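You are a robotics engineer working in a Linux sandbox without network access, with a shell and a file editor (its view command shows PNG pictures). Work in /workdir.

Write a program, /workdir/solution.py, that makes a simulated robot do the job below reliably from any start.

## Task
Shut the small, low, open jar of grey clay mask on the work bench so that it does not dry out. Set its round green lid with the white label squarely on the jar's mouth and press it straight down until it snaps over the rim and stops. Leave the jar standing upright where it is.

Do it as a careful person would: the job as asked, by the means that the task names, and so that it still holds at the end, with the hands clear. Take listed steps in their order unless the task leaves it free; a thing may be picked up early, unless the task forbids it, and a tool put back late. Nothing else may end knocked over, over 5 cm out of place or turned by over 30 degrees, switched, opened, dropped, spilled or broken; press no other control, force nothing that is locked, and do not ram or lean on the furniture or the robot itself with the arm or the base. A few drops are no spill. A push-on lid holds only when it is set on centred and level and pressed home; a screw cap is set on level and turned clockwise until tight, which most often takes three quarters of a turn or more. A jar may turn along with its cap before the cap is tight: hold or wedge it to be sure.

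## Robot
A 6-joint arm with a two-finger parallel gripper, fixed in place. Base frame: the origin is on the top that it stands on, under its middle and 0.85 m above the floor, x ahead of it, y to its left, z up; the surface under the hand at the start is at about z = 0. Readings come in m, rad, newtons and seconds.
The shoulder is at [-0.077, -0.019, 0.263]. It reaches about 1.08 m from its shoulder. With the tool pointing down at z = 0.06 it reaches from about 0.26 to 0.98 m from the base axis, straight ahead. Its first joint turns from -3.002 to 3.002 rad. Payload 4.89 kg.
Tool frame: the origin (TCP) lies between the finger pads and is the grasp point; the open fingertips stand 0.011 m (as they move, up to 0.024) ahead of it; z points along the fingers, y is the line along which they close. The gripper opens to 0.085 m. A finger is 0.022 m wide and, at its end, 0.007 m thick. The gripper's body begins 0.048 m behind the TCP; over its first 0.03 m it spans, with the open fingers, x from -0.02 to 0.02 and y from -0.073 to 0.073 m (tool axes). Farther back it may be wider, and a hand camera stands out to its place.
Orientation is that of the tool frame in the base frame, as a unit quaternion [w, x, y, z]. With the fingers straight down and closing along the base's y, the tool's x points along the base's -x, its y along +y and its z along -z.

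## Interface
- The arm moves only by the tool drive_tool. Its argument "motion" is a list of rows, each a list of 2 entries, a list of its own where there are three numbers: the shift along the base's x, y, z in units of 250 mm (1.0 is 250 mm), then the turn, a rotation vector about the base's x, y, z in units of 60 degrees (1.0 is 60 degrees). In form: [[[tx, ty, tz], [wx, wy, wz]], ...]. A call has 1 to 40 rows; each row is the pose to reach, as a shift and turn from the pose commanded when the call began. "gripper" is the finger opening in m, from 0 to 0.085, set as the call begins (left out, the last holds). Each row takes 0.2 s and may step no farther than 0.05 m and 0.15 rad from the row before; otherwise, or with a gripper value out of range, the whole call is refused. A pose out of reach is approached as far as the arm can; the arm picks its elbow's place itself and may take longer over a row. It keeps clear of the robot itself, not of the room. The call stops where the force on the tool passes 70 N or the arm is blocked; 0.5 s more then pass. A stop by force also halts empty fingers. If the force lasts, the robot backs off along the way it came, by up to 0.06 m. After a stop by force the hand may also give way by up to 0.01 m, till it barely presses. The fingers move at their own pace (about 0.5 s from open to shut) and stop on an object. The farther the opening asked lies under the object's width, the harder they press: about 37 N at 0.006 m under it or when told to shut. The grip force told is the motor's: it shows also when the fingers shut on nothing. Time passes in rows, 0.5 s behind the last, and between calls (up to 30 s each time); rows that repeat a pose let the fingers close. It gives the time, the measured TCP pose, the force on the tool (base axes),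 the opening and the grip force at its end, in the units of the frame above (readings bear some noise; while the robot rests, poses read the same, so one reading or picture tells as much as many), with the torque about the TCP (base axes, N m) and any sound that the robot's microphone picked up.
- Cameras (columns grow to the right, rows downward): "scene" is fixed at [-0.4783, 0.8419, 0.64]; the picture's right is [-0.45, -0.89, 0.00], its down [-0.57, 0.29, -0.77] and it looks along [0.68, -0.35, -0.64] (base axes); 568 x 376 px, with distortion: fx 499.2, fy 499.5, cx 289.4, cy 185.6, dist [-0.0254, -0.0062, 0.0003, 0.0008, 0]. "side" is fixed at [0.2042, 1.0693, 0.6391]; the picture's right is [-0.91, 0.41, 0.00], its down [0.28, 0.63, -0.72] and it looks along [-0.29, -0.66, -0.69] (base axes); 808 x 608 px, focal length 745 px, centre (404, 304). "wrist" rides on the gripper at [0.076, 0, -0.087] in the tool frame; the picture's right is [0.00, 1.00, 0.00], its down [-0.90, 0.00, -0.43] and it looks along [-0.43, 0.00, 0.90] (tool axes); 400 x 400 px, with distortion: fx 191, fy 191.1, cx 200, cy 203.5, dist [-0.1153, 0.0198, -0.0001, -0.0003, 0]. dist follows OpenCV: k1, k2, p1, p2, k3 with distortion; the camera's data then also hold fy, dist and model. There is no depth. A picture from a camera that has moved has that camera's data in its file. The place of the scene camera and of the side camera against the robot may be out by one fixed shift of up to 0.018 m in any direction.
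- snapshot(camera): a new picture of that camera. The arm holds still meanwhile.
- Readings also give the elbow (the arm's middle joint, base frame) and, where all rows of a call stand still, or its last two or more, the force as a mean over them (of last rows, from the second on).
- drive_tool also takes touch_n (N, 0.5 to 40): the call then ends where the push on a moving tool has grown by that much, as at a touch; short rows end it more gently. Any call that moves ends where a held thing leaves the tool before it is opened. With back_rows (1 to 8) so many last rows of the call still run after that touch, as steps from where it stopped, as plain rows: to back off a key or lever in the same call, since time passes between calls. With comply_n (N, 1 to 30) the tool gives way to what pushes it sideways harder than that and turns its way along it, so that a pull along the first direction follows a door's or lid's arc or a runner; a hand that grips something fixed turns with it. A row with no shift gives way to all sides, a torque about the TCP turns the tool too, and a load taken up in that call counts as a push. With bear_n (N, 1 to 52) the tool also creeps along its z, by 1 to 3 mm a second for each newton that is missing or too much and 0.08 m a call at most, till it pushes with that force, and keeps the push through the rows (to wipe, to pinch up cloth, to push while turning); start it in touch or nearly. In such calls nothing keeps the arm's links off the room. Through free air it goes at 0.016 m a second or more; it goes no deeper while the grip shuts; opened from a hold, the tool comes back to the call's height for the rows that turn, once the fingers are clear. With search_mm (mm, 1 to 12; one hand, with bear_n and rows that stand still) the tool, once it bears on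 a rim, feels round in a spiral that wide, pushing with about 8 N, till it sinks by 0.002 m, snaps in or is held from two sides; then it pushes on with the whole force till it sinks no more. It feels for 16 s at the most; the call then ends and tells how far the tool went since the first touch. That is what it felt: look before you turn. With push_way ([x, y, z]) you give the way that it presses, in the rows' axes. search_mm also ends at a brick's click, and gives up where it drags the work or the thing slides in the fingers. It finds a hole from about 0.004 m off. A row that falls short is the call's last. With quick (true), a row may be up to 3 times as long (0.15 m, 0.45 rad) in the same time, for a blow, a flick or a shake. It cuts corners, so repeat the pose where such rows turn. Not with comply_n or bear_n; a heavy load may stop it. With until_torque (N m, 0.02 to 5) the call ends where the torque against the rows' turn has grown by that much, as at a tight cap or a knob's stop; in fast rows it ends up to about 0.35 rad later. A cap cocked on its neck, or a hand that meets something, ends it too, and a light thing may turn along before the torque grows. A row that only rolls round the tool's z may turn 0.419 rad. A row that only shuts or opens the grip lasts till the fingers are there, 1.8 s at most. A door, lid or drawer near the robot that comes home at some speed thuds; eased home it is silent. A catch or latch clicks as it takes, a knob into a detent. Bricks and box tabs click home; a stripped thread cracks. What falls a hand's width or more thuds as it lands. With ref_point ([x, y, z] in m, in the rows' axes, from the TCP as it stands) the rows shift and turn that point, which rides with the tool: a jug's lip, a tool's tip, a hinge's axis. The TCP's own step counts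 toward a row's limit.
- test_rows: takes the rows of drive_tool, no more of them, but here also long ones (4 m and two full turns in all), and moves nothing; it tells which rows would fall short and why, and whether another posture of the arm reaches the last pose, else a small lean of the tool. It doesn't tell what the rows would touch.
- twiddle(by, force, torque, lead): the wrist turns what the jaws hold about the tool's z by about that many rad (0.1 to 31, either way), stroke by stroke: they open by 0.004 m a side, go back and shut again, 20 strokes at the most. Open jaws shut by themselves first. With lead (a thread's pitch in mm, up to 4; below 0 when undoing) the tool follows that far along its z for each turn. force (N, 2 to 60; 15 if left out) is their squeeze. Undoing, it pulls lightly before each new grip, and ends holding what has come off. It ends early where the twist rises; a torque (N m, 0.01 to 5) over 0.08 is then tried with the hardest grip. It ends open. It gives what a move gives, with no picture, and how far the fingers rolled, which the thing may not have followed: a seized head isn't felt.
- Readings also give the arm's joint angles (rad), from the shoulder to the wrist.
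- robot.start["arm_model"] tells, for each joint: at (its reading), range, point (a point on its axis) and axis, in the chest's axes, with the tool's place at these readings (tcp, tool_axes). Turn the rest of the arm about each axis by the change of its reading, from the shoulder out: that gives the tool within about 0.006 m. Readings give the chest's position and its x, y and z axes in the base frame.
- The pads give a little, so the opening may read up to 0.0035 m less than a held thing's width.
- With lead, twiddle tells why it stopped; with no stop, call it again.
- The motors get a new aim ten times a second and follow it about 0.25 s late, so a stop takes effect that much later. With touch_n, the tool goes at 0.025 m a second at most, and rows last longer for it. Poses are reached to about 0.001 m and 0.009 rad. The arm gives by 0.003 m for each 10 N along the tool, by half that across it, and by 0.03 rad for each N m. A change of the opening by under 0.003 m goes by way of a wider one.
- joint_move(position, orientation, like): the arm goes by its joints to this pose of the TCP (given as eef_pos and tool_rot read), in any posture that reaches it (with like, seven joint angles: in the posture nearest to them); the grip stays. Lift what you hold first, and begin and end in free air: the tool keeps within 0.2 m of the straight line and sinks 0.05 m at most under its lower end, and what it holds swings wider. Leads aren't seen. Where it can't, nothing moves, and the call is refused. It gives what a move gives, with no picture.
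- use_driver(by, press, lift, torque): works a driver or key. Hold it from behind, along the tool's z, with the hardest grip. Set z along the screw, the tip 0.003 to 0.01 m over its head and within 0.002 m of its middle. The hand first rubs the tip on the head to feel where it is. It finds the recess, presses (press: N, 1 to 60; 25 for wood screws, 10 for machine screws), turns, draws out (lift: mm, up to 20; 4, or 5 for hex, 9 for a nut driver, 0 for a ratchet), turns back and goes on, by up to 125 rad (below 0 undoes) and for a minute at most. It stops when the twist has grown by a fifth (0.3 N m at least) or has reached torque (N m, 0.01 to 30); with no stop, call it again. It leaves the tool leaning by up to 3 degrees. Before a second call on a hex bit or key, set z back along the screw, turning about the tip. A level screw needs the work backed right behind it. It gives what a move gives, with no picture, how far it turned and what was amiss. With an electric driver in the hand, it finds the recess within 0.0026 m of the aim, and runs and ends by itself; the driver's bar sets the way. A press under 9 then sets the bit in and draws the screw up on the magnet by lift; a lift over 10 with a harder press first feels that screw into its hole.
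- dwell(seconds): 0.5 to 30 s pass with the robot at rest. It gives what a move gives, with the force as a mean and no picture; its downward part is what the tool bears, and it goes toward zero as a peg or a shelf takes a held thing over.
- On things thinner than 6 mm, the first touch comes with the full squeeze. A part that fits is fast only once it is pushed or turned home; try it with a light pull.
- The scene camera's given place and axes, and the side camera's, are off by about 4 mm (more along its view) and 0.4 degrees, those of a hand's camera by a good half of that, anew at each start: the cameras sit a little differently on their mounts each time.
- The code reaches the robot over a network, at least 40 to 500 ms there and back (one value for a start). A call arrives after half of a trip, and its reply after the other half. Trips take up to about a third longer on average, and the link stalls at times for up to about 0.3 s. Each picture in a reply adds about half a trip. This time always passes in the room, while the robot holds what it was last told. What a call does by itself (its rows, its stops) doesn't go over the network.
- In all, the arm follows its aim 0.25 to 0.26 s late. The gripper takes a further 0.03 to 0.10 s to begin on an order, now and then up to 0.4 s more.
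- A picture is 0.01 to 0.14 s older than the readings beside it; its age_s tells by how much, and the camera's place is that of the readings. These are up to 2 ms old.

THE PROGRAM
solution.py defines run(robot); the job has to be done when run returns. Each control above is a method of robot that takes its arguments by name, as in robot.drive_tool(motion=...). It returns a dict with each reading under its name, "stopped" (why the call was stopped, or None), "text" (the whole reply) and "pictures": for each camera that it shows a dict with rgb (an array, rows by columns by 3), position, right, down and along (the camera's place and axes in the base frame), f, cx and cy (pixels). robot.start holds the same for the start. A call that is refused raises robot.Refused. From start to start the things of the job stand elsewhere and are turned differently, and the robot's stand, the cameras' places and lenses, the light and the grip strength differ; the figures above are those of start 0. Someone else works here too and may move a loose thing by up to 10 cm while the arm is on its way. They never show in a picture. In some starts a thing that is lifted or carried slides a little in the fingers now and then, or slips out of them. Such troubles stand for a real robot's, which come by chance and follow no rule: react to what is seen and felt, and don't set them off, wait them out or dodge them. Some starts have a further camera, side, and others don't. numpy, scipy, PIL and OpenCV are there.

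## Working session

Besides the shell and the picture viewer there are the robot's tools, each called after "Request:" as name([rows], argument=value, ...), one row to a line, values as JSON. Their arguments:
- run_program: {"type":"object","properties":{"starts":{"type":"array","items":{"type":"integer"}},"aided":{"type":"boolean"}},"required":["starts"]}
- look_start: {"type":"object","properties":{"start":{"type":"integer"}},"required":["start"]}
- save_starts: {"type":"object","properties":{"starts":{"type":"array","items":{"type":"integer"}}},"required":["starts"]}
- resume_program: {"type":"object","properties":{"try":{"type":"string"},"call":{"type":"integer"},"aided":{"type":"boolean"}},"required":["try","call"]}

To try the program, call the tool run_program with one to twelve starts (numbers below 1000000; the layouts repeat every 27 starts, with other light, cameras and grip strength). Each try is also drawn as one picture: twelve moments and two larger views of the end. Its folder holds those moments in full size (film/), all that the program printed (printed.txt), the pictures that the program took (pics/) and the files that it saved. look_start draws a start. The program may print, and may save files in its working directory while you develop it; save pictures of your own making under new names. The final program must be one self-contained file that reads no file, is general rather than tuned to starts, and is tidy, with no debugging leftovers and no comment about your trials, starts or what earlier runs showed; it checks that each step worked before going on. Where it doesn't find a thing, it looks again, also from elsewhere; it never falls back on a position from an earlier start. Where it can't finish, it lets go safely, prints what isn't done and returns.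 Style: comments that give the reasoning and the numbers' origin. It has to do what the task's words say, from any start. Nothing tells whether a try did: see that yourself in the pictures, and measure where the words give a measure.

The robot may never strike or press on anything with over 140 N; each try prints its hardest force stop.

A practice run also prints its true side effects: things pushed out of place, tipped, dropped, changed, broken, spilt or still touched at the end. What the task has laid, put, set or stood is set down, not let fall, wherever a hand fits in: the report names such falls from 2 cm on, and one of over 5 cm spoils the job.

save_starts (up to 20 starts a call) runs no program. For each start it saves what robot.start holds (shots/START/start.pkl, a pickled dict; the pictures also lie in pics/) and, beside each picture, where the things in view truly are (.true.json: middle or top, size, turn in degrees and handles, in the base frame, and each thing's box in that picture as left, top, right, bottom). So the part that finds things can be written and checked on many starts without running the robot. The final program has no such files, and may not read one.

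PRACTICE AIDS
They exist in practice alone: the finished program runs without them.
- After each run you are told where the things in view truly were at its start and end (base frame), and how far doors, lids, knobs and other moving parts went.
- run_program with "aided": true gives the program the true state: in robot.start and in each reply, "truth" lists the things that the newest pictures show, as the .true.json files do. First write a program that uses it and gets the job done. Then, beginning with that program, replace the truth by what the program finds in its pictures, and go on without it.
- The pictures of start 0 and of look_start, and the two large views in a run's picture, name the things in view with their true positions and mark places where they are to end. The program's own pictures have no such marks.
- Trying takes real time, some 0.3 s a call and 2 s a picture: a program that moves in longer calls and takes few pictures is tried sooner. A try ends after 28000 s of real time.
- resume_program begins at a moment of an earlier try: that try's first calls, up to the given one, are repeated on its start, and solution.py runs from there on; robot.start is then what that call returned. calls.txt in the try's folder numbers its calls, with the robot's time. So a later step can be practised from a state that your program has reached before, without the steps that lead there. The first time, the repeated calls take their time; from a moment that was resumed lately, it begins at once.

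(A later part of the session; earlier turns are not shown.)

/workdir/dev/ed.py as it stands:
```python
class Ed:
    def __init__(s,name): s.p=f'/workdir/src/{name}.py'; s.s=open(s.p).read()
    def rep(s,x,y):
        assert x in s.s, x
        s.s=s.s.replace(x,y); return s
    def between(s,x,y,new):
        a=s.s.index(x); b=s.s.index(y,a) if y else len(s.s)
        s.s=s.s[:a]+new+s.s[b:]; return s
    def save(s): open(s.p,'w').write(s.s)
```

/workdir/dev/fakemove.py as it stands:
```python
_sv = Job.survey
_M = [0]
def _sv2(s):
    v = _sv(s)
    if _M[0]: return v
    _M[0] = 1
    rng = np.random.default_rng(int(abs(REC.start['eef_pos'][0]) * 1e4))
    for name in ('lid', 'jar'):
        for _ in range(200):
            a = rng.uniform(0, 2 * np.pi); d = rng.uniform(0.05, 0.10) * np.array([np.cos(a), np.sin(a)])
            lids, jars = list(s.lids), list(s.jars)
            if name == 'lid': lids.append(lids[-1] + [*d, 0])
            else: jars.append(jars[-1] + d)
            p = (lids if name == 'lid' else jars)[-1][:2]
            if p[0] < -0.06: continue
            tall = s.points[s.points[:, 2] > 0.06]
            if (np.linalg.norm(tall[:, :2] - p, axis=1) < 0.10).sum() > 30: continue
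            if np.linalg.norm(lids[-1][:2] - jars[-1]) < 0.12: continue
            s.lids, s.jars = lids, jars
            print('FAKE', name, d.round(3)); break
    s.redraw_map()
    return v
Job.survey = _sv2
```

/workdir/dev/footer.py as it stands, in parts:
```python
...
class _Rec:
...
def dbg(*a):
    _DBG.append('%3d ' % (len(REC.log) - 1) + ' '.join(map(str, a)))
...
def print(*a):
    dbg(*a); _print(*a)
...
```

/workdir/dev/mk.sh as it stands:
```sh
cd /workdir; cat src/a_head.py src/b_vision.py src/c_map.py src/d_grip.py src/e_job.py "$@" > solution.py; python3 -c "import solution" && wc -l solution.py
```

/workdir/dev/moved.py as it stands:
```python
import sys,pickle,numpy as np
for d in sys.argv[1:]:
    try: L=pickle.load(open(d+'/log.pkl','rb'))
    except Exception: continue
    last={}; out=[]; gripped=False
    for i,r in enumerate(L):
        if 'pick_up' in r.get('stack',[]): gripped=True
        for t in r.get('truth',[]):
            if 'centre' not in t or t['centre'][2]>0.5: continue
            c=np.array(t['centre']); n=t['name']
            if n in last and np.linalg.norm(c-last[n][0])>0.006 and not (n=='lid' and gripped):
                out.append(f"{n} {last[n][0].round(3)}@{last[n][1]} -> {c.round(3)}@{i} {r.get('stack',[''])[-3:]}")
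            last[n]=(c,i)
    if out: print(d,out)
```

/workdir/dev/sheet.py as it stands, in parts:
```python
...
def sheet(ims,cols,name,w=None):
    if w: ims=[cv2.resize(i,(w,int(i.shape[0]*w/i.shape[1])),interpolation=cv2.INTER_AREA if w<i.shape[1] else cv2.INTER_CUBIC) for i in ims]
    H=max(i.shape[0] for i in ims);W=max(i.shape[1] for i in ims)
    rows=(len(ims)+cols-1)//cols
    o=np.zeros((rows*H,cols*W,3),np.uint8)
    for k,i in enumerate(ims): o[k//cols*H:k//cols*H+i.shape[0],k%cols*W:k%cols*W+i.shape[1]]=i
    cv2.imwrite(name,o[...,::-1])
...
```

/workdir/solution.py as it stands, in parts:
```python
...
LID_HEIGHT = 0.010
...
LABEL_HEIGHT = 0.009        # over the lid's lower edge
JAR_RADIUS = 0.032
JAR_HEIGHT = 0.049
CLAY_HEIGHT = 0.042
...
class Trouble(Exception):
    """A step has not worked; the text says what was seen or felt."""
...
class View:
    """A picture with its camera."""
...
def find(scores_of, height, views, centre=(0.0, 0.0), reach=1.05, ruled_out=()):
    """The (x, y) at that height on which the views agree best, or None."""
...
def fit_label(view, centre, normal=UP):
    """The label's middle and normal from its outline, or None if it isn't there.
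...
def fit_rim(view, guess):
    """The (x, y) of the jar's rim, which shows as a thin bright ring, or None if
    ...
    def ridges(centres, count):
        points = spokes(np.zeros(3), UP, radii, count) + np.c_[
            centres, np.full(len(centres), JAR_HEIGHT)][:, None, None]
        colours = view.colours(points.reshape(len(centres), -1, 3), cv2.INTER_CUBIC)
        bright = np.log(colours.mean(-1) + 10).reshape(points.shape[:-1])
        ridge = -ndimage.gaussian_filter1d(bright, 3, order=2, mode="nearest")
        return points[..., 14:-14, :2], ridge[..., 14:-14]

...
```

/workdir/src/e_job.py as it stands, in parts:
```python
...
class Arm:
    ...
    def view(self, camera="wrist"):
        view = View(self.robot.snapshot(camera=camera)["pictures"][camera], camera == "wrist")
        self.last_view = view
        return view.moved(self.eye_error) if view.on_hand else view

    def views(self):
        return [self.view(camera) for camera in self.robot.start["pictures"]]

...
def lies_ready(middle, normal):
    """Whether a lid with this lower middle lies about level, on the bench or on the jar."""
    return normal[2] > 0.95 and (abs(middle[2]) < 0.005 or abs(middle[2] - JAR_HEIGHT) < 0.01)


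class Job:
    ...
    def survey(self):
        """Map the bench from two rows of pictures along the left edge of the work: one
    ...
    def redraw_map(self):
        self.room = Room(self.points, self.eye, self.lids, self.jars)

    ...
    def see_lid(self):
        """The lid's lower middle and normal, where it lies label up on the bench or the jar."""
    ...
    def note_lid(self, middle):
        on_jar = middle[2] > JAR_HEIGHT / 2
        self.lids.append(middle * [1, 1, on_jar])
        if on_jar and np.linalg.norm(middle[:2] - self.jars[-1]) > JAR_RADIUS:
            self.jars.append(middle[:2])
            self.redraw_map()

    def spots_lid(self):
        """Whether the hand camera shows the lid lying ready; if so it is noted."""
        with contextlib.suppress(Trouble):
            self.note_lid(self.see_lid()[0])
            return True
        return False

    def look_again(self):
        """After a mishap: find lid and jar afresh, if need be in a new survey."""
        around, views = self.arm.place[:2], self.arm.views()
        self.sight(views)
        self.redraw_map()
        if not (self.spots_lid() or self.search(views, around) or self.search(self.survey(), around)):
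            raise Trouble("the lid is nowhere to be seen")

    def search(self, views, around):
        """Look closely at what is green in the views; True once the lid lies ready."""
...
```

```bash
cd /workdir && cut -c1-160 runs/020_start2003/dbg.txt | sed -n 1,60p; ls runs/020_start2003/pics | tr '\n' ' '; cat dev/sheet.py
```

```text
 30   mount [-1.3 -1.   3.4]
 34 FAKE lid [-0.016 -0.056]
 34 FAKE jar [ 0.052 -0.085]
 34   tilt 0.0 [1.000e-03 7.630e-01 1.600e-02 0.000e+00 0.000e+00 5.389e+00]
 34   leg [0.   0.76 0.12 0.   0.   5.39] 0.111
 36 The lid lies elsewhere now. [ 0.02092195  0.81814825 -0.        ]
 36   tilt 0.0 [0.021 0.818 0.016 0.    0.    5.36 ]
 36   leg [0.02 0.82 0.12 0.   0.   5.36] 0.07
 47   bench -0.0001 lid z -0.0001 0.0714
 47   held [ 0.   0.6 16.5] [-0.   0.2]
 48   leg [0.06 0.47 0.09 0.   0.   5.38] 0.023
 50   held [-0.2  0.6 17. ] [0.1 0.4]
 53 The jar stands elsewhere now. [0.07462731 0.51903078]
 53   leg [ 0.05  0.48  0.11  0.01 -0.01  5.38] 0.023
 54   leg [ 0.03  0.56  0.11 -0.01 -0.01  5.45] 0.034
 55   leg [0.03 0.57 0.09 0.   0.   5.43] 0.025
 57   held [-0.   0.6 17.1] [0.3 0.5]
 60 The jar stands elsewhere now. [0.07131318 0.51936548]
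 60   leg [0.03 0.57 0.09 0.   0.   5.44] 0.021
 62   held [-0.2  1.  16.6] [ 0.1 -0. ]
 65 The jar stands elsewhere now. [0.07087999 0.5199065 ]
 65   leg [0.03 0.57 0.09 0.   0.   5.44] 0.021
 67   held [-0.5  0.6 16.6] [0.1 0. ]
 70 The jar stands elsewhere now. [0.07097619 0.51994171]
 70   leg [0.03 0.57 0.09 0.   0.   5.44] 0.021
 72   held [-0.3  0.8 16.7] [ 0.7 -0.1]
 75 The jar stands elsewhere now. [0.07081413 0.51921162]
 75 Trouble: the jar is not where it was last seen.
 75   leg [0.02 0.82 0.08 0.   0.   5.51] 0.023
 83   tilt 0.0 [0.02  0.817 0.016 0.    0.    5.511]
 83   leg [0.02 0.82 0.12 0.   0.   5.51] 0.059
 94   bench 0.0001 lid z -0.0003 0.0712
 94   held [ 0.7  0.8 16.8] [ 0.3 -0.1]
 95   leg [-0.02  0.54  0.09  0.    0.    5.53] 0.022
 97   held [ 0.7  0.7 16.6] [ 0.8 -0.3]
 97   rim r 31.1 n 37
100 The jar stands elsewhere now. [0.04906063 0.49959912]
100   leg [0.   0.55 0.09 0.   0.   5.48] 0.022
102   held [ 0.8  0.4 17. ] [ 0.3 -0.2]
102   rim r 31.8 n 102
105   held [ 0.5  0.8 16.8] [ 0.4 -0.3]
109   touch True [ 0.7 -0.8 48.3]
110   lever [ 12.2 -12.4] [ 0.3 -0.1 44.1] [-3.3, 1.0, 9.6]
111    # 111 snap None
111   push [ 0.2  0.7 43.5] True
119   top 0.052 [-1.4, -5.6, 29.2] True
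123   lid [ 1.   0.7 44.1] [0.1 0.1]
124 The jar is shut.
000_scene.json 000_scene.png 000_side.json 000_side.png 000_wrist.json 000_wrist.png 005_wrist.json 005_wrist.png 007_wrist.json 007_wrist.png 009_wrist.json 009_wrist.png 011_wrist.json 011_wrist.png 014_wrist.json 014_wrist.png 016_wrist.json 016_wrist.png 018_wrist.json 018_wrist.png 021_wrist.json 021_wrist.png 023_wrist.json 023_wrist.png 025_wrist.json 025_wrist.png 027_wrist.json 027_wrist.png 030_wrist.json 030_wrist.png 032_wrist.json 032_wrist.png 034_wrist.json 034_wrist.png 037_scene.json 037_scene.png 038_wrist.json 038_wrist.png 039_side.json 039_side.png 042_wrist.json 042_wrist.png 044_wrist.json 044_wrist.png 046_wrist.json 046_wrist.png 048_wrist.json 048_wrist.png 054_wrist.json 054_wrist.png 059_wrist.json 059_wrist.png 060_scene.json 060_scene.png 061_wrist.json 061_wrist.png 062_side.json 062_side.png 067_wrist.json 067_wrist.png 068_scene.json 068_scene.png 069_wrist.json 069_wrist.png 070_side.json 070_side.png 072_wrist.json 072_wrist.png 073_scene.json 073_scene.png 074_wrist.json 074_wrist.png 075_side.json 075_side.png 077_wrist.json 077_wrist.png 078_scene.json 078_scene.png 079_wrist.json 079_wrist.png 080_side.json 080_side.png 082_wrist.json 082_wrist.png 083_scene.json 083_scene.png 084_wrist.json 084_wrist.png 085_side.json 085_side.png 092_scene.json 092_scene.png 093_wrist.json 093_wrist.png 094_side.json 094_side.png 095_wrist.json 095_wrist.png 097_wrist.json 097_wrist.png 100_wrist.json 100_wrist.png 102_wrist.json 102_wrist.png 108_wrist.json 108_wrist.png 112_wrist.json 112_wrist.png 113_scene.json 113_scene.png 114_wrist.json 114_wrist.png 115_side.json 115_side.png 117_wrist.json 117_wrist.png 120_wrist.json 120_wrist.png 132_wrist.json 132_wrist.png 141_wrist.json 141_wrist.png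 import pickle,cv2,numpy as np,sys
def sheet(ims,cols,name,w=None):
    if w: ims=[cv2.resize(i,(w,int(i.shape[0]*w/i.shape[1])),interpolation=cv2.INTER_AREA if w<i.shape[1] else cv2.INTER_CUBIC) for i in ims]
    H=max(i.shape[0] for i in ims);W=max(i.shape[1] for i in ims)
    rows=(len(ims)+cols-1)//cols
    o=np.zeros((rows*H,cols*W,3),np.uint8)
    for k,i in enumerate(ims): o[k//cols*H:k//cols*H+i.shape[0],k%cols*W:k%cols*W+i.shape[1]]=i
    cv2.imwrite(name,o[...,::-1])
if __name__=='__main__':
  for a,b in((0,12),(12,24),(24,36)):
    ims=[]
    for i in range(a,b):
        s=pickle.load(open(f'shots/{i}/start.pkl','rb'))
        im=s['pictures']['scene']['rgb'].copy(); cv2.putText(im,str(i),(5,25),0,0.9,(255,255,0),2); ims.append(im)
    sheet(ims,3,f'dev/scene{a}.png')
```

```bash
cd /workdir && python3 - <<'E'
import sys; sys.path.insert(0,'dev')
from sheet import sheet
import cv2
ims=[cv2.imread(f'runs/020_start2003/pics/{n}.png')[...,::-1] for n in ('059_wrist','060_scene','062_side','067_wrist','068_scene','070_side')]
sheet(ims,3,'dev/w.png',480)
E
```

```text
(no output)
```

View /workdir/dev/w.png

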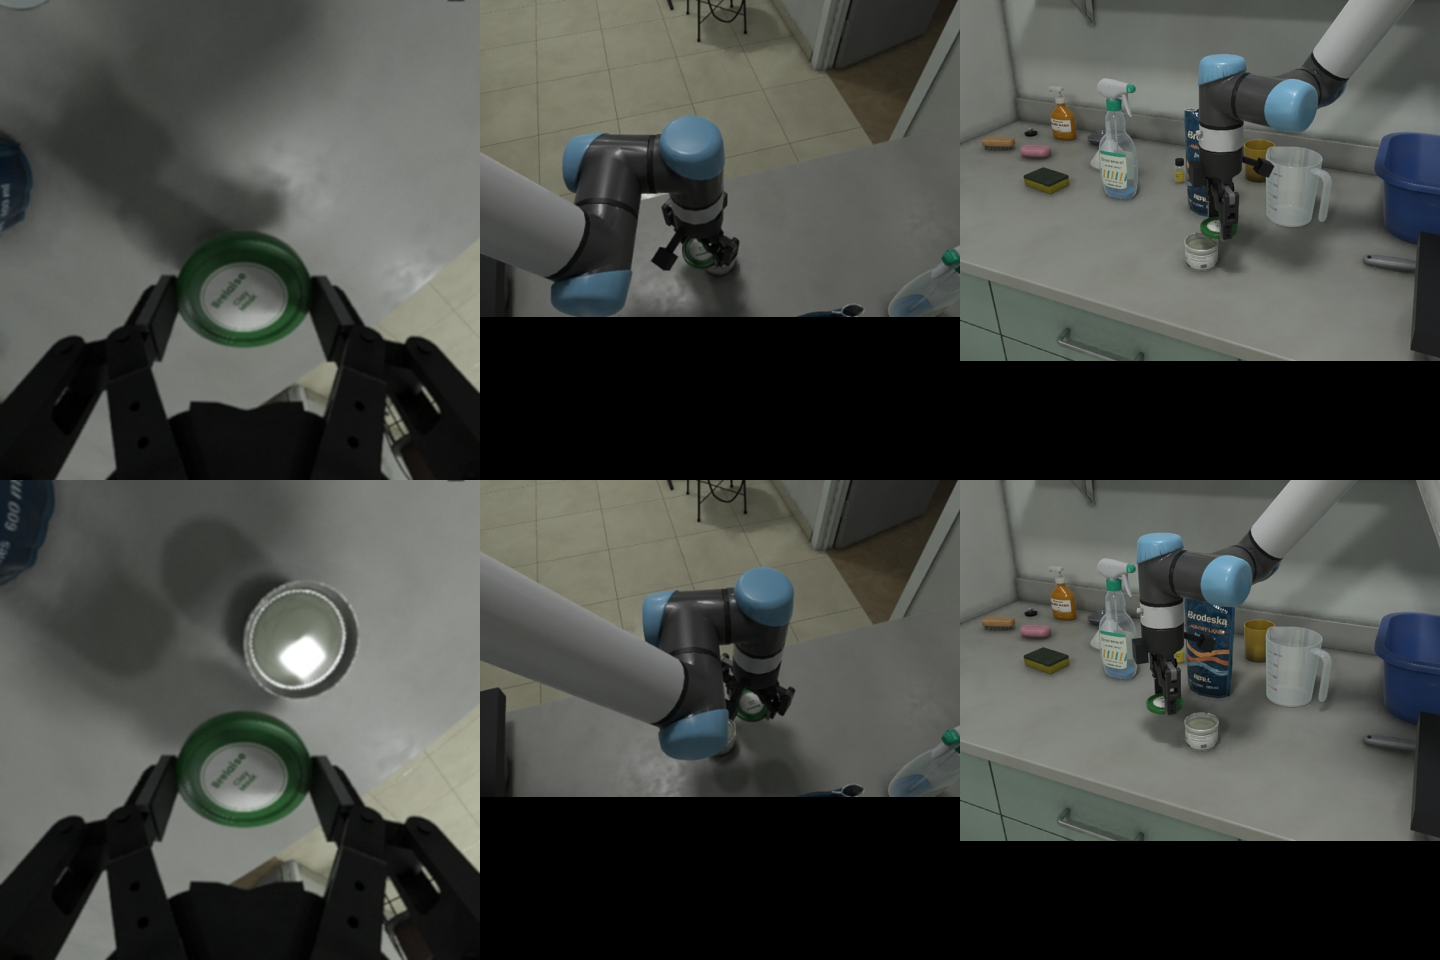

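```bash
cd /workdir && cp -r src dev/src_before_tidy && python3 - <<'E'
import sys; sys.path.insert(0,'dev')
from ed import Ed
e=Ed('b_vision')
e.rep('''def fit_rim(view, guess):
    """The (x, y) of the jar's rim, which shows as a thin bright ring, or None if
    there is none within 0.015 of the guess."""''','''def fit_rim(view, guess, reach):
    """The (x, y) of the jar's rim, which shows as a thin bright ring, or None if
    there is none within reach of the guess."""''')
e.rep('''    centres = guess + np.mgrid[-0.015:0.0151:0.001, -0.015:0.0151:0.001].reshape(2, -1).T
    centre = centres[np.minimum(ridges(centres, 36)[1].max(-1), 0.004).sum(1).argmax()]
''','''    steps = np.arange(-reach, reach + 0.0005, 0.001)
    centres = guess + np.stack(np.meshgrid(steps, steps), -1)
    scores = [np.minimum(ridges(line, 36)[1].max(-1), 0.004).sum(1) for line in centres]
    centre = centres.reshape(-1, 2)[np.argmax(scores)]
''')
e.save()

e=Ed('e_job')
e.rep('''        view = View(self.robot.snapshot(camera=camera)["pictures"][camera], camera == "wrist")
        self.last_view = view
''','''        view = View(self.robot.snapshot(camera=camera)["pictures"][camera], camera == "wrist")
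''')
e.between('def lies_ready(','class Job:','''def lying_lid(view):
    """The lid's lower middle and normal, where it lies label up and about level
    (within 18 degrees) on the bench or on the jar."""
    for height in (0.0, JAR_HEIGHT):
        place = find(lid_scores, height + LID_HEIGHT, [view], view.position[:2], 0.35)
        label = place is not None and fit_label(view, np.append(place, height + LABEL_HEIGHT))
        if label:
            middle, normal = label[0] - LABEL_HEIGHT * label[1], label[1]
            if normal[2] > 0.95 and (abs(middle[2]) < 0.005 or abs(middle[2] - JAR_HEIGHT) < 0.01):
                return middle, normal
    raise Trouble("the lid does not lie where it was last seen")


''')
e.between('    def see_lid(self):','    def spots_lid(self):','''    def see_lid(self):
        """Note where the hand camera shows the lid lying, and give its lower middle."""
        middle, _ = lying_lid(self.arm.view())
        on_jar = middle[2] > JAR_HEIGHT / 2
        self.lids.append(middle * [1, 1, on_jar])
        if on_jar and np.linalg.norm(middle[:2] - self.jars[-1]) > JAR_RADIUS:
            self.jars.append(middle[:2])
            self.redraw_map()
        return middle

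''')
e.rep('''            self.note_lid(self.see_lid()[0])
            return True''','''            self.see_lid()
            return True''')
e.rep('''                self.note_lid(self.see_lid()[0])
''','''                self.see_lid()
''')
e.rep('''        middle, normal = self.see_lid()
        dbg("  bench''','''        view = arm.view()
        middle, normal = lying_lid(view)
        dbg("  bench''')
e.rep('arm.last_view.axes','view.axes')
e.rep('''        middle, _ = self.see_lid()
        self.note_lid(middle)
''','''        middle = self.see_lid()
''')
e.rep('''        middle, normal = self.see_lid()
        self.note_lid(middle)
        dbg("  lid", ((middle - [*self.jars[-1], 0]) * 1000).round(1), np.degrees(normal[:2]).round(1))
''','''        middle = self.see_lid()
        dbg("  lid", ((middle - [*self.jars[-1], 0]) * 1000).round(1))
''')
e.rep('''        self.points = self.eye = self.room = None
''','''        self.jar_lost = True
        self.veer = 0.0     # of the survey's heading, to look from elsewhere
        self.points = self.eye = self.room = None
''')
e.rep('''            self.jars.append(jar)

    def first_look''','''            self.jars.append(jar)
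            self.jar_lost = False

    def first_look''')
e.rep('''self.lids[:1] + self.jars[:1])
''','''self.lids[:1] + self.jars[:1]) + self.veer
''')
e.rep('''        if not self.jars:
            raise Trouble("the jar is nowhere''','''        if self.jar_lost:
            self.veer = 0.25 - self.veer
            raise Trouble("the jar is nowhere''')
e.between('    def look_again(self):','    def search(','''    def look_again(self):
        """After a mishap: find the lid afresh, if need be in a new survey."""
        around = self.arm.place[:2]
        self.redraw_map()
        if not (self.spots_lid() or self.search(self.arm.views(), around)
                or self.search(self.survey(), around)):
            raise Trouble("the lid is nowhere to be seen")

''')
e.between('''            rim = fit_rim(view, self.jars[-1])''','    def centre_lid','''            rim = fit_rim(view, self.jars[-1], 0.015)
            if rim is not None:
                self.jars.append(rim)
                return
            # Seen by a fixed camera alone, the jar's place may be out by 0.03.
            jar = fit_rim(view, self.jars[-1], 0.04)
            if jar is None:
                jar = find(jar_scores, CLAY_HEIGHT, arm.views(), self.jars[-1], 0.2)
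            if jar is None:
                break
            print("The jar stands elsewhere now.")
            self.jars.append(jar)
            self.redraw_map()
        self.jar_lost = True
        raise Trouble("the jar is not where it was last seen")

''')
e.rep('''print("The lid lies elsewhere now.", self.lids[-1])''','''print("The lid lies elsewhere now.")''')
e.rep('''            self.first_look()
            self.survey()
        else:''','''            self.first_look()
        if self.room is None or self.jar_lost:
            self.survey()
        else:''')
e.rep('''            # A call's 40 rows reach down by 0.195.
''','')
e.save()
E
grep -n "note_lid\|see_lid\|lies_ready" src/e_job.py
cat > dev/noside.py <<'E'
_Rec0 = _Rec.__init__
def _Rec1(s, r):
    _Rec0(s, r)
    s.start = dict(r.start); s.start['pictures'] = {k: v for k, v in r.start['pictures'].items() if k != 'side'}
_Rec.__init__ = _Rec1
E
sh dev/mk.sh dev/footer.py dev/fakemove.py dev/noside.py
python3 - <<'E'
import pickle,glob,numpy as np,time,sys
sys.path.insert(0,'/workdir')
from scipy.spatial.transform import Rotation
C=[];A=[]
for f in sorted(glob.glob('/workdir/shots/*/start.pkl')):
    s=pickle.load(open(f,'rb'))
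    R=Rotation.from_quat(np.roll(s['tool_rot'],-1))
    C.append(np.r_[R.inv().apply(np.array(s['pictures']['wrist']['position'])-s['eef_pos']),R.inv().apply(s['pictures']['wrist']['along']),s['pictures']['wrist']['f'],s['chest position']])
C=np.array(C); np.set_printoptions(precision=4,suppress=True); print(C.min(0));print(C.max(0))
import solution as S
S.dbg=print
L=pickle.load(open('/workdir/runs/020_start2003/log.pkl','rb'))
for i in (50,57,62,102):
    v=S.View(L[i]['pictures']['wrist'],True)
    for g,r in (((0.101,0.416),0.04),((0.071,0.5195),0.04),((0.049,0.4996),0.015)):
        t=time.time(); print(i,g,S.fit_rim(v,np.array(g),r),round(time.time()-t,1))
E
python3 dev/moved.py runs/01[3-9]* runs/02* | tail -5
```

```text
229:    def see_lid(self):
242:            self.see_lid()
322:                self.see_lid()
482:        middle = self.see_lid()
502:        middle = self.see_lid()
1396 solution.py
[  0.0753  -0.0005  -0.0887  -0.4325  -0.0016   0.9017 191.      -0.0002
  -0.0002   0.2628]
[  0.0761   0.0004  -0.0878  -0.4291   0.0021   0.9033 191.       0.0002
   0.0002   0.2632]
50 (0.101, 0.416) None 1.5
  rim r 31.6 n 117
50 (0.071, 0.5195) [0.033  0.4922] 1.5
  rim r 31.6 n 117
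50 (0.049, 0.4996) [0.033  0.4922] 0.2
57 (0.101, 0.416) None 1.5
  rim r 32.6 n 119
57 (0.071, 0.5195) [0.0465 0.4975] 1.7
  rim r 32.6 n 118
57 (0.049, 0.4996) [0.0465 0.4975] 0.2
62 (0.101, 0.416) None 1.7
  rim r 32.6 n 117
62 (0.071, 0.5195) [0.0463 0.4973] 1.5
  rim r 32.6 n 118
62 (0.049, 0.4996) [0.0463 0.4974] 0.2
102 (0.101, 0.416) None 1.4
  rim r 32.5 n 103
102 (0.071, 0.5195) [0.0477 0.4984] 1.4
  rim r 32.5 n 102
102 (0.049, 0.4996) [0.0477 0.4984] 0.2
```

Request:
run_program(starts=[2003,2007,2008,2009,2010,2011,2012,2013], aided=true)

```text
start 2003: the program ran to its end; ended at 121 s after 77 calls; force stops 0; side effects: none; picture: runs/021_start2003/film.png
truly, at the start (base frame, m): clay mask jar middle [0.048, 0.501, 0.025], turned -177.0 degrees
truly, at the end (base frame, m): clay mask jar middle [0.049, 0.503, 0.025], turned -177.0 degrees; lid middle [0.049, 0.503, 0.048], turned -100.0 degrees; open refill pouch middle [0.25, 0.57, 0.126], turned 82.0 degrees; spray nozzle middle [0.24, 0.752, 0.27], turned to 90.0 degrees (shut 0.0, open 90.0); measuring jug middle [0.29, 0.38, 0.073], turned -120.0 degrees; trigger middle [0.24, 0.766, 0.238], turned to -0.0 degrees (shut 0.0, open 19.0); spray head middle [0.24, 0.799, 0.149], turned -90.0 degrees; spray bottle middle [0.24, 0.8, 0.119], turned -90.0 degrees; middle bench drawer middle [0.072, 0.63, -0.138], slid to 0.0 (shut 0.0, open 0.34); vial cap middle [0.369, 0.7, 0.054], turned -90.0 degrees; oil vial middle [0.369, 0.7, 0.029], turned -90.0 degrees
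truly, parts that move: spray nozzle turns from 0 (shut) to 90 (open) degrees: 90 at the start, 90 to 90 on the way, 90 at the end; trigger turns from 0 (shut) to 19 (open) degrees: -0 at the start, -0 to -0 on the way, -0 at the end; shower gel bottle flip lid turns from 0 (shut) to 150 (open) degrees: -0 at the start, -0 to -0 on the way, -0 at the end; junior shampoo bottle flip lid turns from 0 (shut) to 150 (open) degrees: -0 at the start, -0 to -0 on the way, -0 at the end; middle bench drawer slides from 0 (shut) to 340 (open) mm: 0 at the start, 0 to 0 on the way, 0 at the end; left bench drawer slides from 0 (shut) to 340 (open) mm: 0 at the start, 0 to 0 on the way, 0 at the end
FAKE lid [-0.016 -0.056]
FAKE jar [ 0.027 -0.094]
The lid lies elsewhere now.
The jar stands elsewhere now.
The jar is shut.

start 2007: the program ran to its end; ended at 125 s after 77 calls; force stops 0; side effects: none; picture: runs/021_start2007/film.png
truly, at the start (base frame, m): clay mask jar middle [0.371, 0.641, 0.025], turned -134.0 degrees; spray nozzle middle [0.24, 0.702, 0.27], turned to 90.0 degrees (shut 0.0, open 90.0); trigger middle [0.24, 0.716, 0.238], turned to -0.0 degrees (shut 0.0, open 19.0); spray head middle [0.24, 0.749, 0.149], turned -90.0 degrees; open refill pouch middle [0.25, 0.52, 0.126], turned 82.0 degrees; spray bottle middle [0.24, 0.75, 0.119], turned -90.0 degrees; measuring jug middle [0.29, 0.33, 0.073], turned -120.0 degrees; lid middle [0.02, 0.77, 0.005], turned -90.0 degrees; plastic tumbler middle [0.47, 0.47, 0.046], turned -90.0 degrees
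truly, at the end (base frame, m): clay mask jar middle [0.372, 0.641, 0.025], turned -135.0 degrees; lid middle [0.372, 0.641, 0.048], turned -96.0 degrees; open refill pouch middle [0.25, 0.52, 0.126], turned 82.0 degrees; spray bottle middle [0.24, 0.75, 0.119], turned -90.0 degrees; vial cap middle [0.555, 0.65, 0.054], turned -90.0 degrees; oil vial middle [0.555, 0.65, 0.029], turned -90.0 degrees; trigger middle [0.24, 0.716, 0.238], turned to -0.0 degrees (shut 0.0, open 19.0); plastic tumbler middle [0.47, 0.47, 0.046], turned -90.0 degrees; spray nozzle middle [0.24, 0.702, 0.27], turned to 90.0 degrees (shut 0.0, open 90.0); spray head middle [0.24, 0.749, 0.149], turned -90.0 degrees; funnel middle [0.4, 0.87, 0.063], turned -90.0 degrees; measuring jug middle [0.29, 0.33, 0.073], turned -120.0 degrees; scouring sponge middle [0.21, 0.95, 0.015]; soap dish middle [0.53, 0.97, 0.012], turned -90.0 degrees; middle bench drawer middle [0.072, 0.58, -0.138], slid to 0.0 (shut 0.0, open 0.34)
truly, parts that move: spray nozzle turns from 0 (shut) to 90 (open) degrees: 90 at the start, 90 to 90 on the way, 90 at the end; trigger turns from 0 (shut) to 19 (open) degrees: -0 at the start, -0 to -0 on the way, -0 at the end; shower gel bottle flip lid turns from 0 (shut) to 150 (open) degrees: -0 at the start, -0 to -0 on the way, -0 at the end; junior shampoo bottle flip lid turns from 0 (shut) to 150 (open) degrees: -0 at the start, -0 to -0 on the way, -0 at the end; middle bench drawer slides from 0 (shut) to 340 (open) mm: 0 at the start, 0 to 0 on the way, 0 at the end
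FAKE lid [0.047 0.023]
The lid lies elsewhere now.
The jar is shut.

start 2008: the program ran to its end; ended at 116 s after 57 calls; force stops 0; side effects: none; picture: runs/021_start2008/film.png
truly, at the start (base frame, m): clay mask jar middle [0.379, 0.522, 0.025], turned 78.0 degrees; measuring jug middle [0.29, 0.33, 0.073], turned -120.0 degrees; washing up bowl middle [0.4, 0.0, 0.075], turned -90.0 degrees; bottle brush middle [0.175, 0.0, 0.032], turned -88.0 degrees; open refill pouch middle [0.25, 0.52, 0.126], turned 82.0 degrees; plastic tumbler middle [0.47, 0.47, 0.046], turned -90.0 degrees
truly, at the end (base frame, m): clay mask jar middle [0.379, 0.522, 0.025], turned 78.0 degrees; spray nozzle middle [0.24, 0.702, 0.27], turned to 90.0 degrees (shut 0.0, open 90.0); trigger middle [0.24, 0.716, 0.238], turned to -0.0 degrees (shut 0.0, open 19.0); spray head middle [0.24, 0.749, 0.149], turned -90.0 degrees; spray bottle middle [0.24, 0.75, 0.119], turned -90.0 degrees; open refill pouch middle [0.25, 0.52, 0.126], turned 82.0 degrees; lid middle [0.02, 0.77, 0.005], turned -90.0 degrees
truly, parts that move: spray nozzle turns from 0 (shut) to 90 (open) degrees: 90 at the start, 90 to 90 on the way, 90 at the end; trigger turns from 0 (shut) to 19 (open) degrees: -0 at the start, -0 to -0 on the way, -0 at the end; shower gel bottle flip lid turns from 0 (shut) to 150 (open) degrees: -0 at the start, -0 to -0 on the way, -0 at the end; junior shampoo bottle flip lid turns from 0 (shut) to 150 (open) degrees: -0 at the start, -0 to -0 on the way, -0 at the end
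FAKE lid [-0.028 -0.079]
Trouble: the map shows no room for the hand at the lid or at the jar.
Trouble: the map shows no room for the hand at the lid or at the jar.
Trouble: the map shows no room for the hand at the lid or at the jar.
Trouble: the map shows no room for the hand at the lid or at the jar.
Trouble: the map shows no room for the hand at the lid or at the jar.
Trouble: the map shows no room for the hand at the lid or at the jar.
Trouble: the map shows no room for the hand at the lid or at the jar.
Trouble: the map shows no room for the hand at the lid or at the jar.
Not done: the lid is not pressed home on the jar.

start 2009: the program ran to its end; ended at 156 s after 77 calls; force stops 0; side effects: none; picture: runs/021_start2009/film.png
truly, at the start (base frame, m): clay mask jar middle [0.107, 0.713, 0.025], turned -141.0 degrees; lid middle [0.02, 0.82, 0.005], turned -90.0 degrees
truly, at the end (base frame, m): clay mask jar middle [0.107, 0.715, 0.025], turned -141.0 degrees; trigger middle [0.24, 0.766, 0.238], turned to -0.0 degrees (shut 0.0, open 19.0); spray nozzle middle [0.24, 0.752, 0.27], turned to 90.0 degrees (shut 0.0, open 90.0); spray head middle [0.24, 0.799, 0.149], turned -90.0 degrees; lid middle [0.107, 0.715, 0.048], turned -139.0 degrees; spray bottle middle [0.24, 0.8, 0.119], turned -90.0 degrees; open refill pouch middle [0.25, 0.57, 0.126], turned 82.0 degrees; scouring sponge middle [0.21, 1.0, 0.015]; vial cap middle [0.42, 0.646, 0.054], turned -90.0 degrees; middle bench drawer middle [0.072, 0.63, -0.138], slid to 0.0 (shut 0.0, open 0.34); oil vial middle [0.42, 0.646, 0.029], turned -90.0 degrees; funnel middle [0.4, 0.92, 0.063], turned -90.0 degrees; measuring jug middle [0.29, 0.38, 0.073],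 turned -120.0 degrees
truly, parts that move: spray nozzle turns from 0 (shut) to 90 (open) degrees: 90 at the start, 90 to 90 on the way, 90 at the end; trigger turns from 0 (shut) to 19 (open) degrees: -0 at the start, -0 to -0 on the way, -0 at the end; shower gel bottle flip lid turns from 0 (shut) to 150 (open) degrees: -0 at the start, -0 to -0 on the way, -0 at the end; junior shampoo bottle flip lid turns from 0 (shut) to 150 (open) degrees: -0 at the start, -0 to -0 on the way, -0 at the end; middle bench drawer slides from 0 (shut) to 340 (open) mm: 0 at the start, 0 to 0 on the way, 0 at the end; left bench drawer slides from 0 (shut) to 340 (open) mm: 0 at the start, 0 to 0 on the way, 0 at the end
FAKE lid [-0.038  0.037]
FAKE jar [-0.004 -0.063]
The lid lies elsewhere now.
The jar stands elsewhere now.
The jar is shut.

start 2010: the program ran to its end; ended at 249 s after 123 calls; force stops 0; side effects: none; picture: runs/021_start2010/film.png
truly, at the start (base frame, m): clay mask jar middle [0.159, 0.637, 0.025], turned -111.0 degrees
truly, at the end (base frame, m): clay mask jar middle [0.159, 0.639, 0.025], turned -111.0 degrees; open refill pouch middle [0.25, 0.62, 0.126], turned 82.0 degrees; lid middle [0.159, 0.639, 0.048], turned -93.0 degrees; spray nozzle middle [0.24, 0.802, 0.27], turned to 90.0 degrees (shut 0.0, open 90.0); trigger middle [0.24, 0.817, 0.238], turned to -0.0 degrees (shut 0.0, open 19.0); spray head middle [0.24, 0.85, 0.149], turned -90.0 degrees; spray bottle middle [0.24, 0.85, 0.119], turned -90.0 degrees; measuring jug middle [0.29, 0.43, 0.073], turned -120.0 degrees; vial cap middle [0.42, 0.689, 0.054], turned -90.0 degrees; oil vial middle [0.42, 0.689, 0.029], turned -90.0 degrees; middle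 bench drawer middle [0.071, 0.68, -0.138], slid to 0.0 (shut 0.0, open 0.34); plastic tumbler middle [0.47, 0.57, 0.046], turned -90.0 degrees
truly, parts that move: spray nozzle turns from 0 (shut) to 90 (open) degrees: 90 at the start, 90 to 90 on the way, 90 at the end; trigger turns from 0 (shut) to 19 (open) degrees: -0 at the start, -0 to -0 on the way, -0 at the end; shower gel bottle flip lid turns from 0 (shut) to 150 (open) degrees: -0 at the start, -0 to -0 on the way, -0 at the end; middle bench drawer slides from 0 (shut) to 340 (open) mm: 0 at the start, 0 to 0 on the way, 0 at the end; left bench drawer slides from 0 (shut) to 340 (open) mm: 0 at the start, 0 to 0 on the way, 0 at the end
FAKE lid [-0.059  0.028]
FAKE jar [-0.064  0.06 ]
The lid lies elsewhere now.
Trouble: the jar is not where it was last seen.
The jar is shut.

start 2011: the program ran to its end; ended at 132 s after 75 calls; force stops 0; side effects: none; picture: runs/021_start2011/film.png
truly, at the start (base frame, m): clay mask jar middle [0.115, 0.48, 0.025], turned 160.0 degrees; open refill pouch middle [0.25, 0.57, 0.126], turned 82.0 degrees; measuring jug middle [0.29, 0.38, 0.073], turned -120.0 degrees; spray nozzle middle [0.24, 0.752, 0.27], turned to 90.0 degrees (shut 0.0, open 90.0); trigger middle [0.24, 0.766, 0.238], turned to -0.0 degrees (shut 0.0, open 19.0); spray head middle [0.24, 0.799, 0.149], turned -90.0 degrees; spray bottle middle [0.24, 0.8, 0.119], turned -90.0 degrees; plastic tumbler middle [0.47, 0.52, 0.046], turned -90.0 degrees; middle bench drawer middle [0.072, 0.63, -0.138], slid to 0.0 (shut 0.0, open 0.34)
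truly, at the end (base frame, m): clay mask jar middle [0.115, 0.482, 0.025], turned 161.0 degrees; lid middle [0.115, 0.482, 0.048], turned -143.0 degrees; open refill pouch middle [0.25, 0.57, 0.126], turned 82.0 degrees; measuring jug middle [0.29, 0.38, 0.073], turned -120.0 degrees; spray nozzle middle [0.24, 0.752, 0.27], turned to 90.0 degrees (shut 0.0, open 90.0); trigger middle [0.24, 0.766, 0.238], turned to -0.0 degrees (shut 0.0, open 19.0); spray head middle [0.24, 0.799, 0.149], turned -90.0 degrees; spray bottle middle [0.24, 0.8, 0.119], turned -90.0 degrees; middle bench drawer middle [0.072, 0.63, -0.138], slid to 0.0 (shut 0.0, open 0.34); plastic tumbler middle [0.47, 0.52, 0.046], turned -90.0 degrees
truly, parts that move: spray nozzle turns from 0 (shut) to 90 (open) degrees: 90 at the start, 90 to 90 on the way, 90 at the end; trigger turns from 0 (shut) to 19 (open) degrees: -0 at the start, -0 to -0 on the way, -0 at the end; middle bench drawer slides from 0 (shut) to 340 (open) mm: 0 at the start, 0 to 0 on the way, 0 at the end; shower gel bottle flip lid turns from 0 (shut) to 150 (open) degrees: -0 at the start, -0 to -0 on the way, -0 at the end; junior shampoo bottle flip lid turns from 0 (shut) to 150 (open) degrees: -0 at the start, -0 to -0 on the way, -0 at the end; right bench drawer slides from 0 (shut) to 340 (open) mm: 0 at the start, 0 to 0 on the way, 0 at the end
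FAKE lid [ 0.039 -0.069]
FAKE jar [-0.042 -0.087]
The lid lies elsewhere now.
The jar stands elsewhere now.
The jar is shut.

start 2012: the program ran to its end; ended at 125 s after 77 calls; force stops 0; side effects: none; picture: runs/021_start2012/film.png
truly, at the start (base frame, m): clay mask jar middle [0.103, 0.564, 0.025], turned 25.0 degrees; open refill pouch middle [0.25, 0.62, 0.126], turned 82.0 degrees; measuring jug middle [0.29, 0.43, 0.073], turned -120.0 degrees; spray nozzle middle [0.24, 0.802, 0.27], turned to 90.0 degrees (shut 0.0, open 90.0); trigger middle [0.24, 0.816, 0.238], turned to -0.0 degrees (shut 0.0, open 19.0); vial cap middle [0.314, 0.75, 0.054], turned -90.0 degrees; plastic tumbler middle [0.47, 0.57, 0.046], turned -90.0 degrees; oil vial middle [0.314, 0.75, 0.029], turned -90.0 degrees; spray head middle [0.24, 0.849, 0.149], turned -90.0 degrees; spray bottle middle [0.24, 0.85, 0.119], turned -90.0 degrees; middle bench drawer middle [0.072, 0.68, -0.138], slid to 0.0 (shut 0.0, open 0.34); bottle brush middle [0.175, 0.1, 0.032], turned -88.0 degrees
truly, at the end (base frame, m): clay mask jar middle [0.104, 0.566, 0.025], turned 25.0 degrees; lid middle [0.104, 0.566, 0.048], turned 14.0 degrees; open refill pouch middle [0.25, 0.62, 0.126], turned 82.0 degrees; spray nozzle middle [0.24, 0.802, 0.27], turned to 90.0 degrees (shut 0.0, open 90.0); trigger middle [0.24, 0.816, 0.238], turned to -0.0 degrees (shut 0.0, open 19.0); measuring jug middle [0.29, 0.43, 0.073], turned -120.0 degrees; spray head middle [0.24, 0.849, 0.149], turned -90.0 degrees; vial cap middle [0.314, 0.75, 0.054], turned -90.0 degrees; spray bottle middle [0.24, 0.85, 0.119], turned -90.0 degrees; oil vial middle [0.314, 0.75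, 0.029], turned -90.0 degrees; middle bench drawer middle [0.072, 0.68, -0.138], slid to 0.0 (shut 0.0, open 0.34); plastic tumbler middle [0.47, 0.57, 0.046], turned -90.0 degrees
truly, parts that move: spray nozzle turns from 0 (shut) to 90 (open) degrees: 90 at the start, 90 to 90 on the way, 90 at the end; trigger turns from 0 (shut) to 19 (open) degrees: -0 at the start, -0 to -0 on the way, -0 at the end; middle bench drawer slides from 0 (shut) to 340 (open) mm: 0 at the start, 0 to 0 on the way, 0 at the end; shower gel bottle flip lid turns from 0 (shut) to 150 (open) degrees: -0 at the start, -0 to -0 on the way, -0 at the end; junior shampoo bottle flip lid turns from 0 (shut) to 150 (open) degrees: -0 at the start, -0 to -0 on the way, -0 at the end; left bench drawer slides from 0 (shut) to 340 (open) mm: 0 at the start, 0 to 0 on the way, 0 at the end
FAKE lid [-0.026  0.058]
FAKE jar [-0.031  0.066]
The lid lies elsewhere now.
The jar stands elsewhere now.
The jar is shut.

start 2013: the program ran to its end; ended at 142 s after 87 calls; force stops 0; side effects: none; picture: runs/021_start2013/film.png
truly, at the start (base frame, m): clay mask jar middle [-0.013, 0.726, 0.025], turned 71.0 degrees; spray nozzle middle [0.24, 0.752, 0.27], turned to 90.0 degrees (shut 0.0, open 90.0); trigger middle [0.24, 0.766, 0.238], turned to -0.0 degrees (shut 0.0, open 19.0); open refill pouch middle [0.25, 0.57, 0.126], turned 82.0 degrees; spray head middle [0.24, 0.799, 0.149], turned -90.0 degrees; spray bottle middle [0.24, 0.8, 0.119], turned -90.0 degrees; lid middle [0.02, 0.82, 0.005], turned -90.0 degrees; measuring jug middle [0.29, 0.38, 0.073], turned -120.0 degrees; middle bench drawer middle [0.072, 0.63, -0.138], slid to 0.0 (shut 0.0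, open 0.34); vial cap middle [0.42, 0.751, 0.054], turned -90.0 degrees
truly, at the end (base frame, m): clay mask jar middle [-0.012, 0.726, 0.025], turned 70.0 degrees; lid middle [-0.012, 0.726, 0.048], turned -70.0 degrees; trigger middle [0.24, 0.766, 0.238], turned to -0.0 degrees (shut 0.0, open 19.0); spray nozzle middle [0.24, 0.752, 0.27], turned to 90.0 degrees (shut 0.0, open 90.0); spray head middle [0.24, 0.799, 0.149], turned -90.0 degrees; spray bottle middle [0.24, 0.8, 0.119], turned -90.0 degrees; open refill pouch middle [0.25, 0.57, 0.126], turned 82.0 degrees; middle bench drawer middle [0.072, 0.63, -0.138], slid to 0.0 (shut 0.0, open 0.34); scouring sponge middle [0.21, 1.0, 0.015]
truly, parts that move: spray nozzle turns from 0 (shut) to 90 (open) degrees: 90 at the start, 90 to 90 on the way, 90 at the end; trigger turns from 0 (shut) to 19 (open) degrees: -0 at the start, -0 to -0 on the way, -0 at the end; middle bench drawer slides from 0 (shut) to 340 (open) mm: 0 at the start, 0 to 0 on the way, 0 at the end; left bench drawer slides from 0 (shut) to 340 (open) mm: 0 at the start, 0 to 0 on the way, 0 at the end
FAKE lid [0.033 0.039]
FAKE jar [-0.038 -0.067]
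The lid lies elsewhere now.
The jar stands elsewhere now.
The jar is shut.
```

```bash
cd /workdir && cut -c1-200 runs/021_start2008/dbg.txt | head -8; cat dev/t_plan.py; cat dev/t_map.py; ls runs/*/cloud.pkl | wc -l; grep -H "tilt" runs/*_start10/dbg.txt runs/*_start1009/dbg.txt | cut -c1-150
```

```text
 31   mount [-1.8 -2.   3.2]
 34 FAKE lid [-0.028 -0.079]
 34 Trouble: the map shows no room for the hand at the lid or at the jar.
 37 Trouble: the map shows no room for the hand at the lid or at the jar.
 40 Trouble: the map shows no room for the hand at the lid or at the jar.
 43 Trouble: the map shows no room for the hand at the lid or at the jar.
 46 Trouble: the map shows no room for the hand at the lid or at the jar.
 49 Trouble: the map shows no room for the hand at the lid or at the jar.
import sys,pickle,time,os
exec(''.join(open(f'src/{f}.py').read() for f in('a_head','b_vision','c_map','d_grip')))
np.set_printoptions(precision=3,suppress=True,linewidth=150)
cases=[(s,None) for s in (1,4,7,9,17)]+[(9,(0.379,0.522)),(4,(0.159,0.637)),(9,(0.144,0.68)),(9,(0.142,0.624))]
for s,j in cases:
    P,eye,lid,jar=pickle.load(open(f'dev/cloud{s}.pkl','rb'))
    if j is not None:
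        P=P[~((np.linalg.norm(P[:,:2]-jar,axis=1)<0.06)&(P[:,2]<0.08))]; jar=np.array(j)
    room=Room(P,eye,lid,jar); t=time.time(); lid3=np.append(lid,0); seat=np.append(jar,SHUT_HEIGHT)
    print(s,jar,[round(best_approach(room,seat,t_,jar_looks(t_),np.pi,False)[0],3) for t_ in TILTS])
    try:
        tilt=best_tilt(room,lid3,jar,np.pi)
        m,low,look=best_approach(room,seat,tilt,jar_looks(tilt),np.pi,False)
        m2,glow,glook=best_approach(room,lid3,tilt,lid_looks(tilt),low[5],True)
        t1=time.time()
        st=shifted(glow,0.05); way=np.array([st]+plan_way(room,st,look))
        print('  tilt',np.degrees(tilt).round(),'low',low,'look',look[:3],'gaps',legs_cost(room,way[:-1],way[1:])[1],'t',round(t1-t,1),round(time.time()-t1,1)); print(way)
    except Trouble as e: print(e)
import sys,pickle,time,os
sys.path.insert(0,'dev')
exec(open('src/a_head.py').read()+open('src/b_vision.py').read()+open('src/c_map.py').read())
from mvs import draw
for s in (1,4,7,9,10,17):
    L=pickle.load(open(f'runs/006_start{s}/log.pkl','rb'))
    t=time.time(); P=[];V=[]
    for tag in('down','right'):
        vs=[View(r['pictures']['wrist'],True) for r in L[1:] if r.get('tag')==tag]
        V+=vs
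        P.append(stereo(vs))
    P=np.concatenate(P); t1=time.time()
    V+=[View(p,c=='wrist') for c,p in L[0]['pictures'].items()]
    lid=find(lid_scores,V); jar=find(jar_scores,V); t2=time.time()
    eye=np.mean([v.position for v in V[:14]],0)
    room=Room(P,eye,lid,jar); t3=time.time()
    print(s,len(P),lid,jar,t1-t,t2-t1,t3-t2)
    pickle.dump((P,eye,lid,jar),open(f'dev/cloud{s}.pkl','wb'))
73
runs/014_start1009/dbg.txt: 33   tilt 0.0 [0.019 0.767 0.016 0.    0.    5.515]grep: runs/*_start10/dbg.txt: No such file or directory
```

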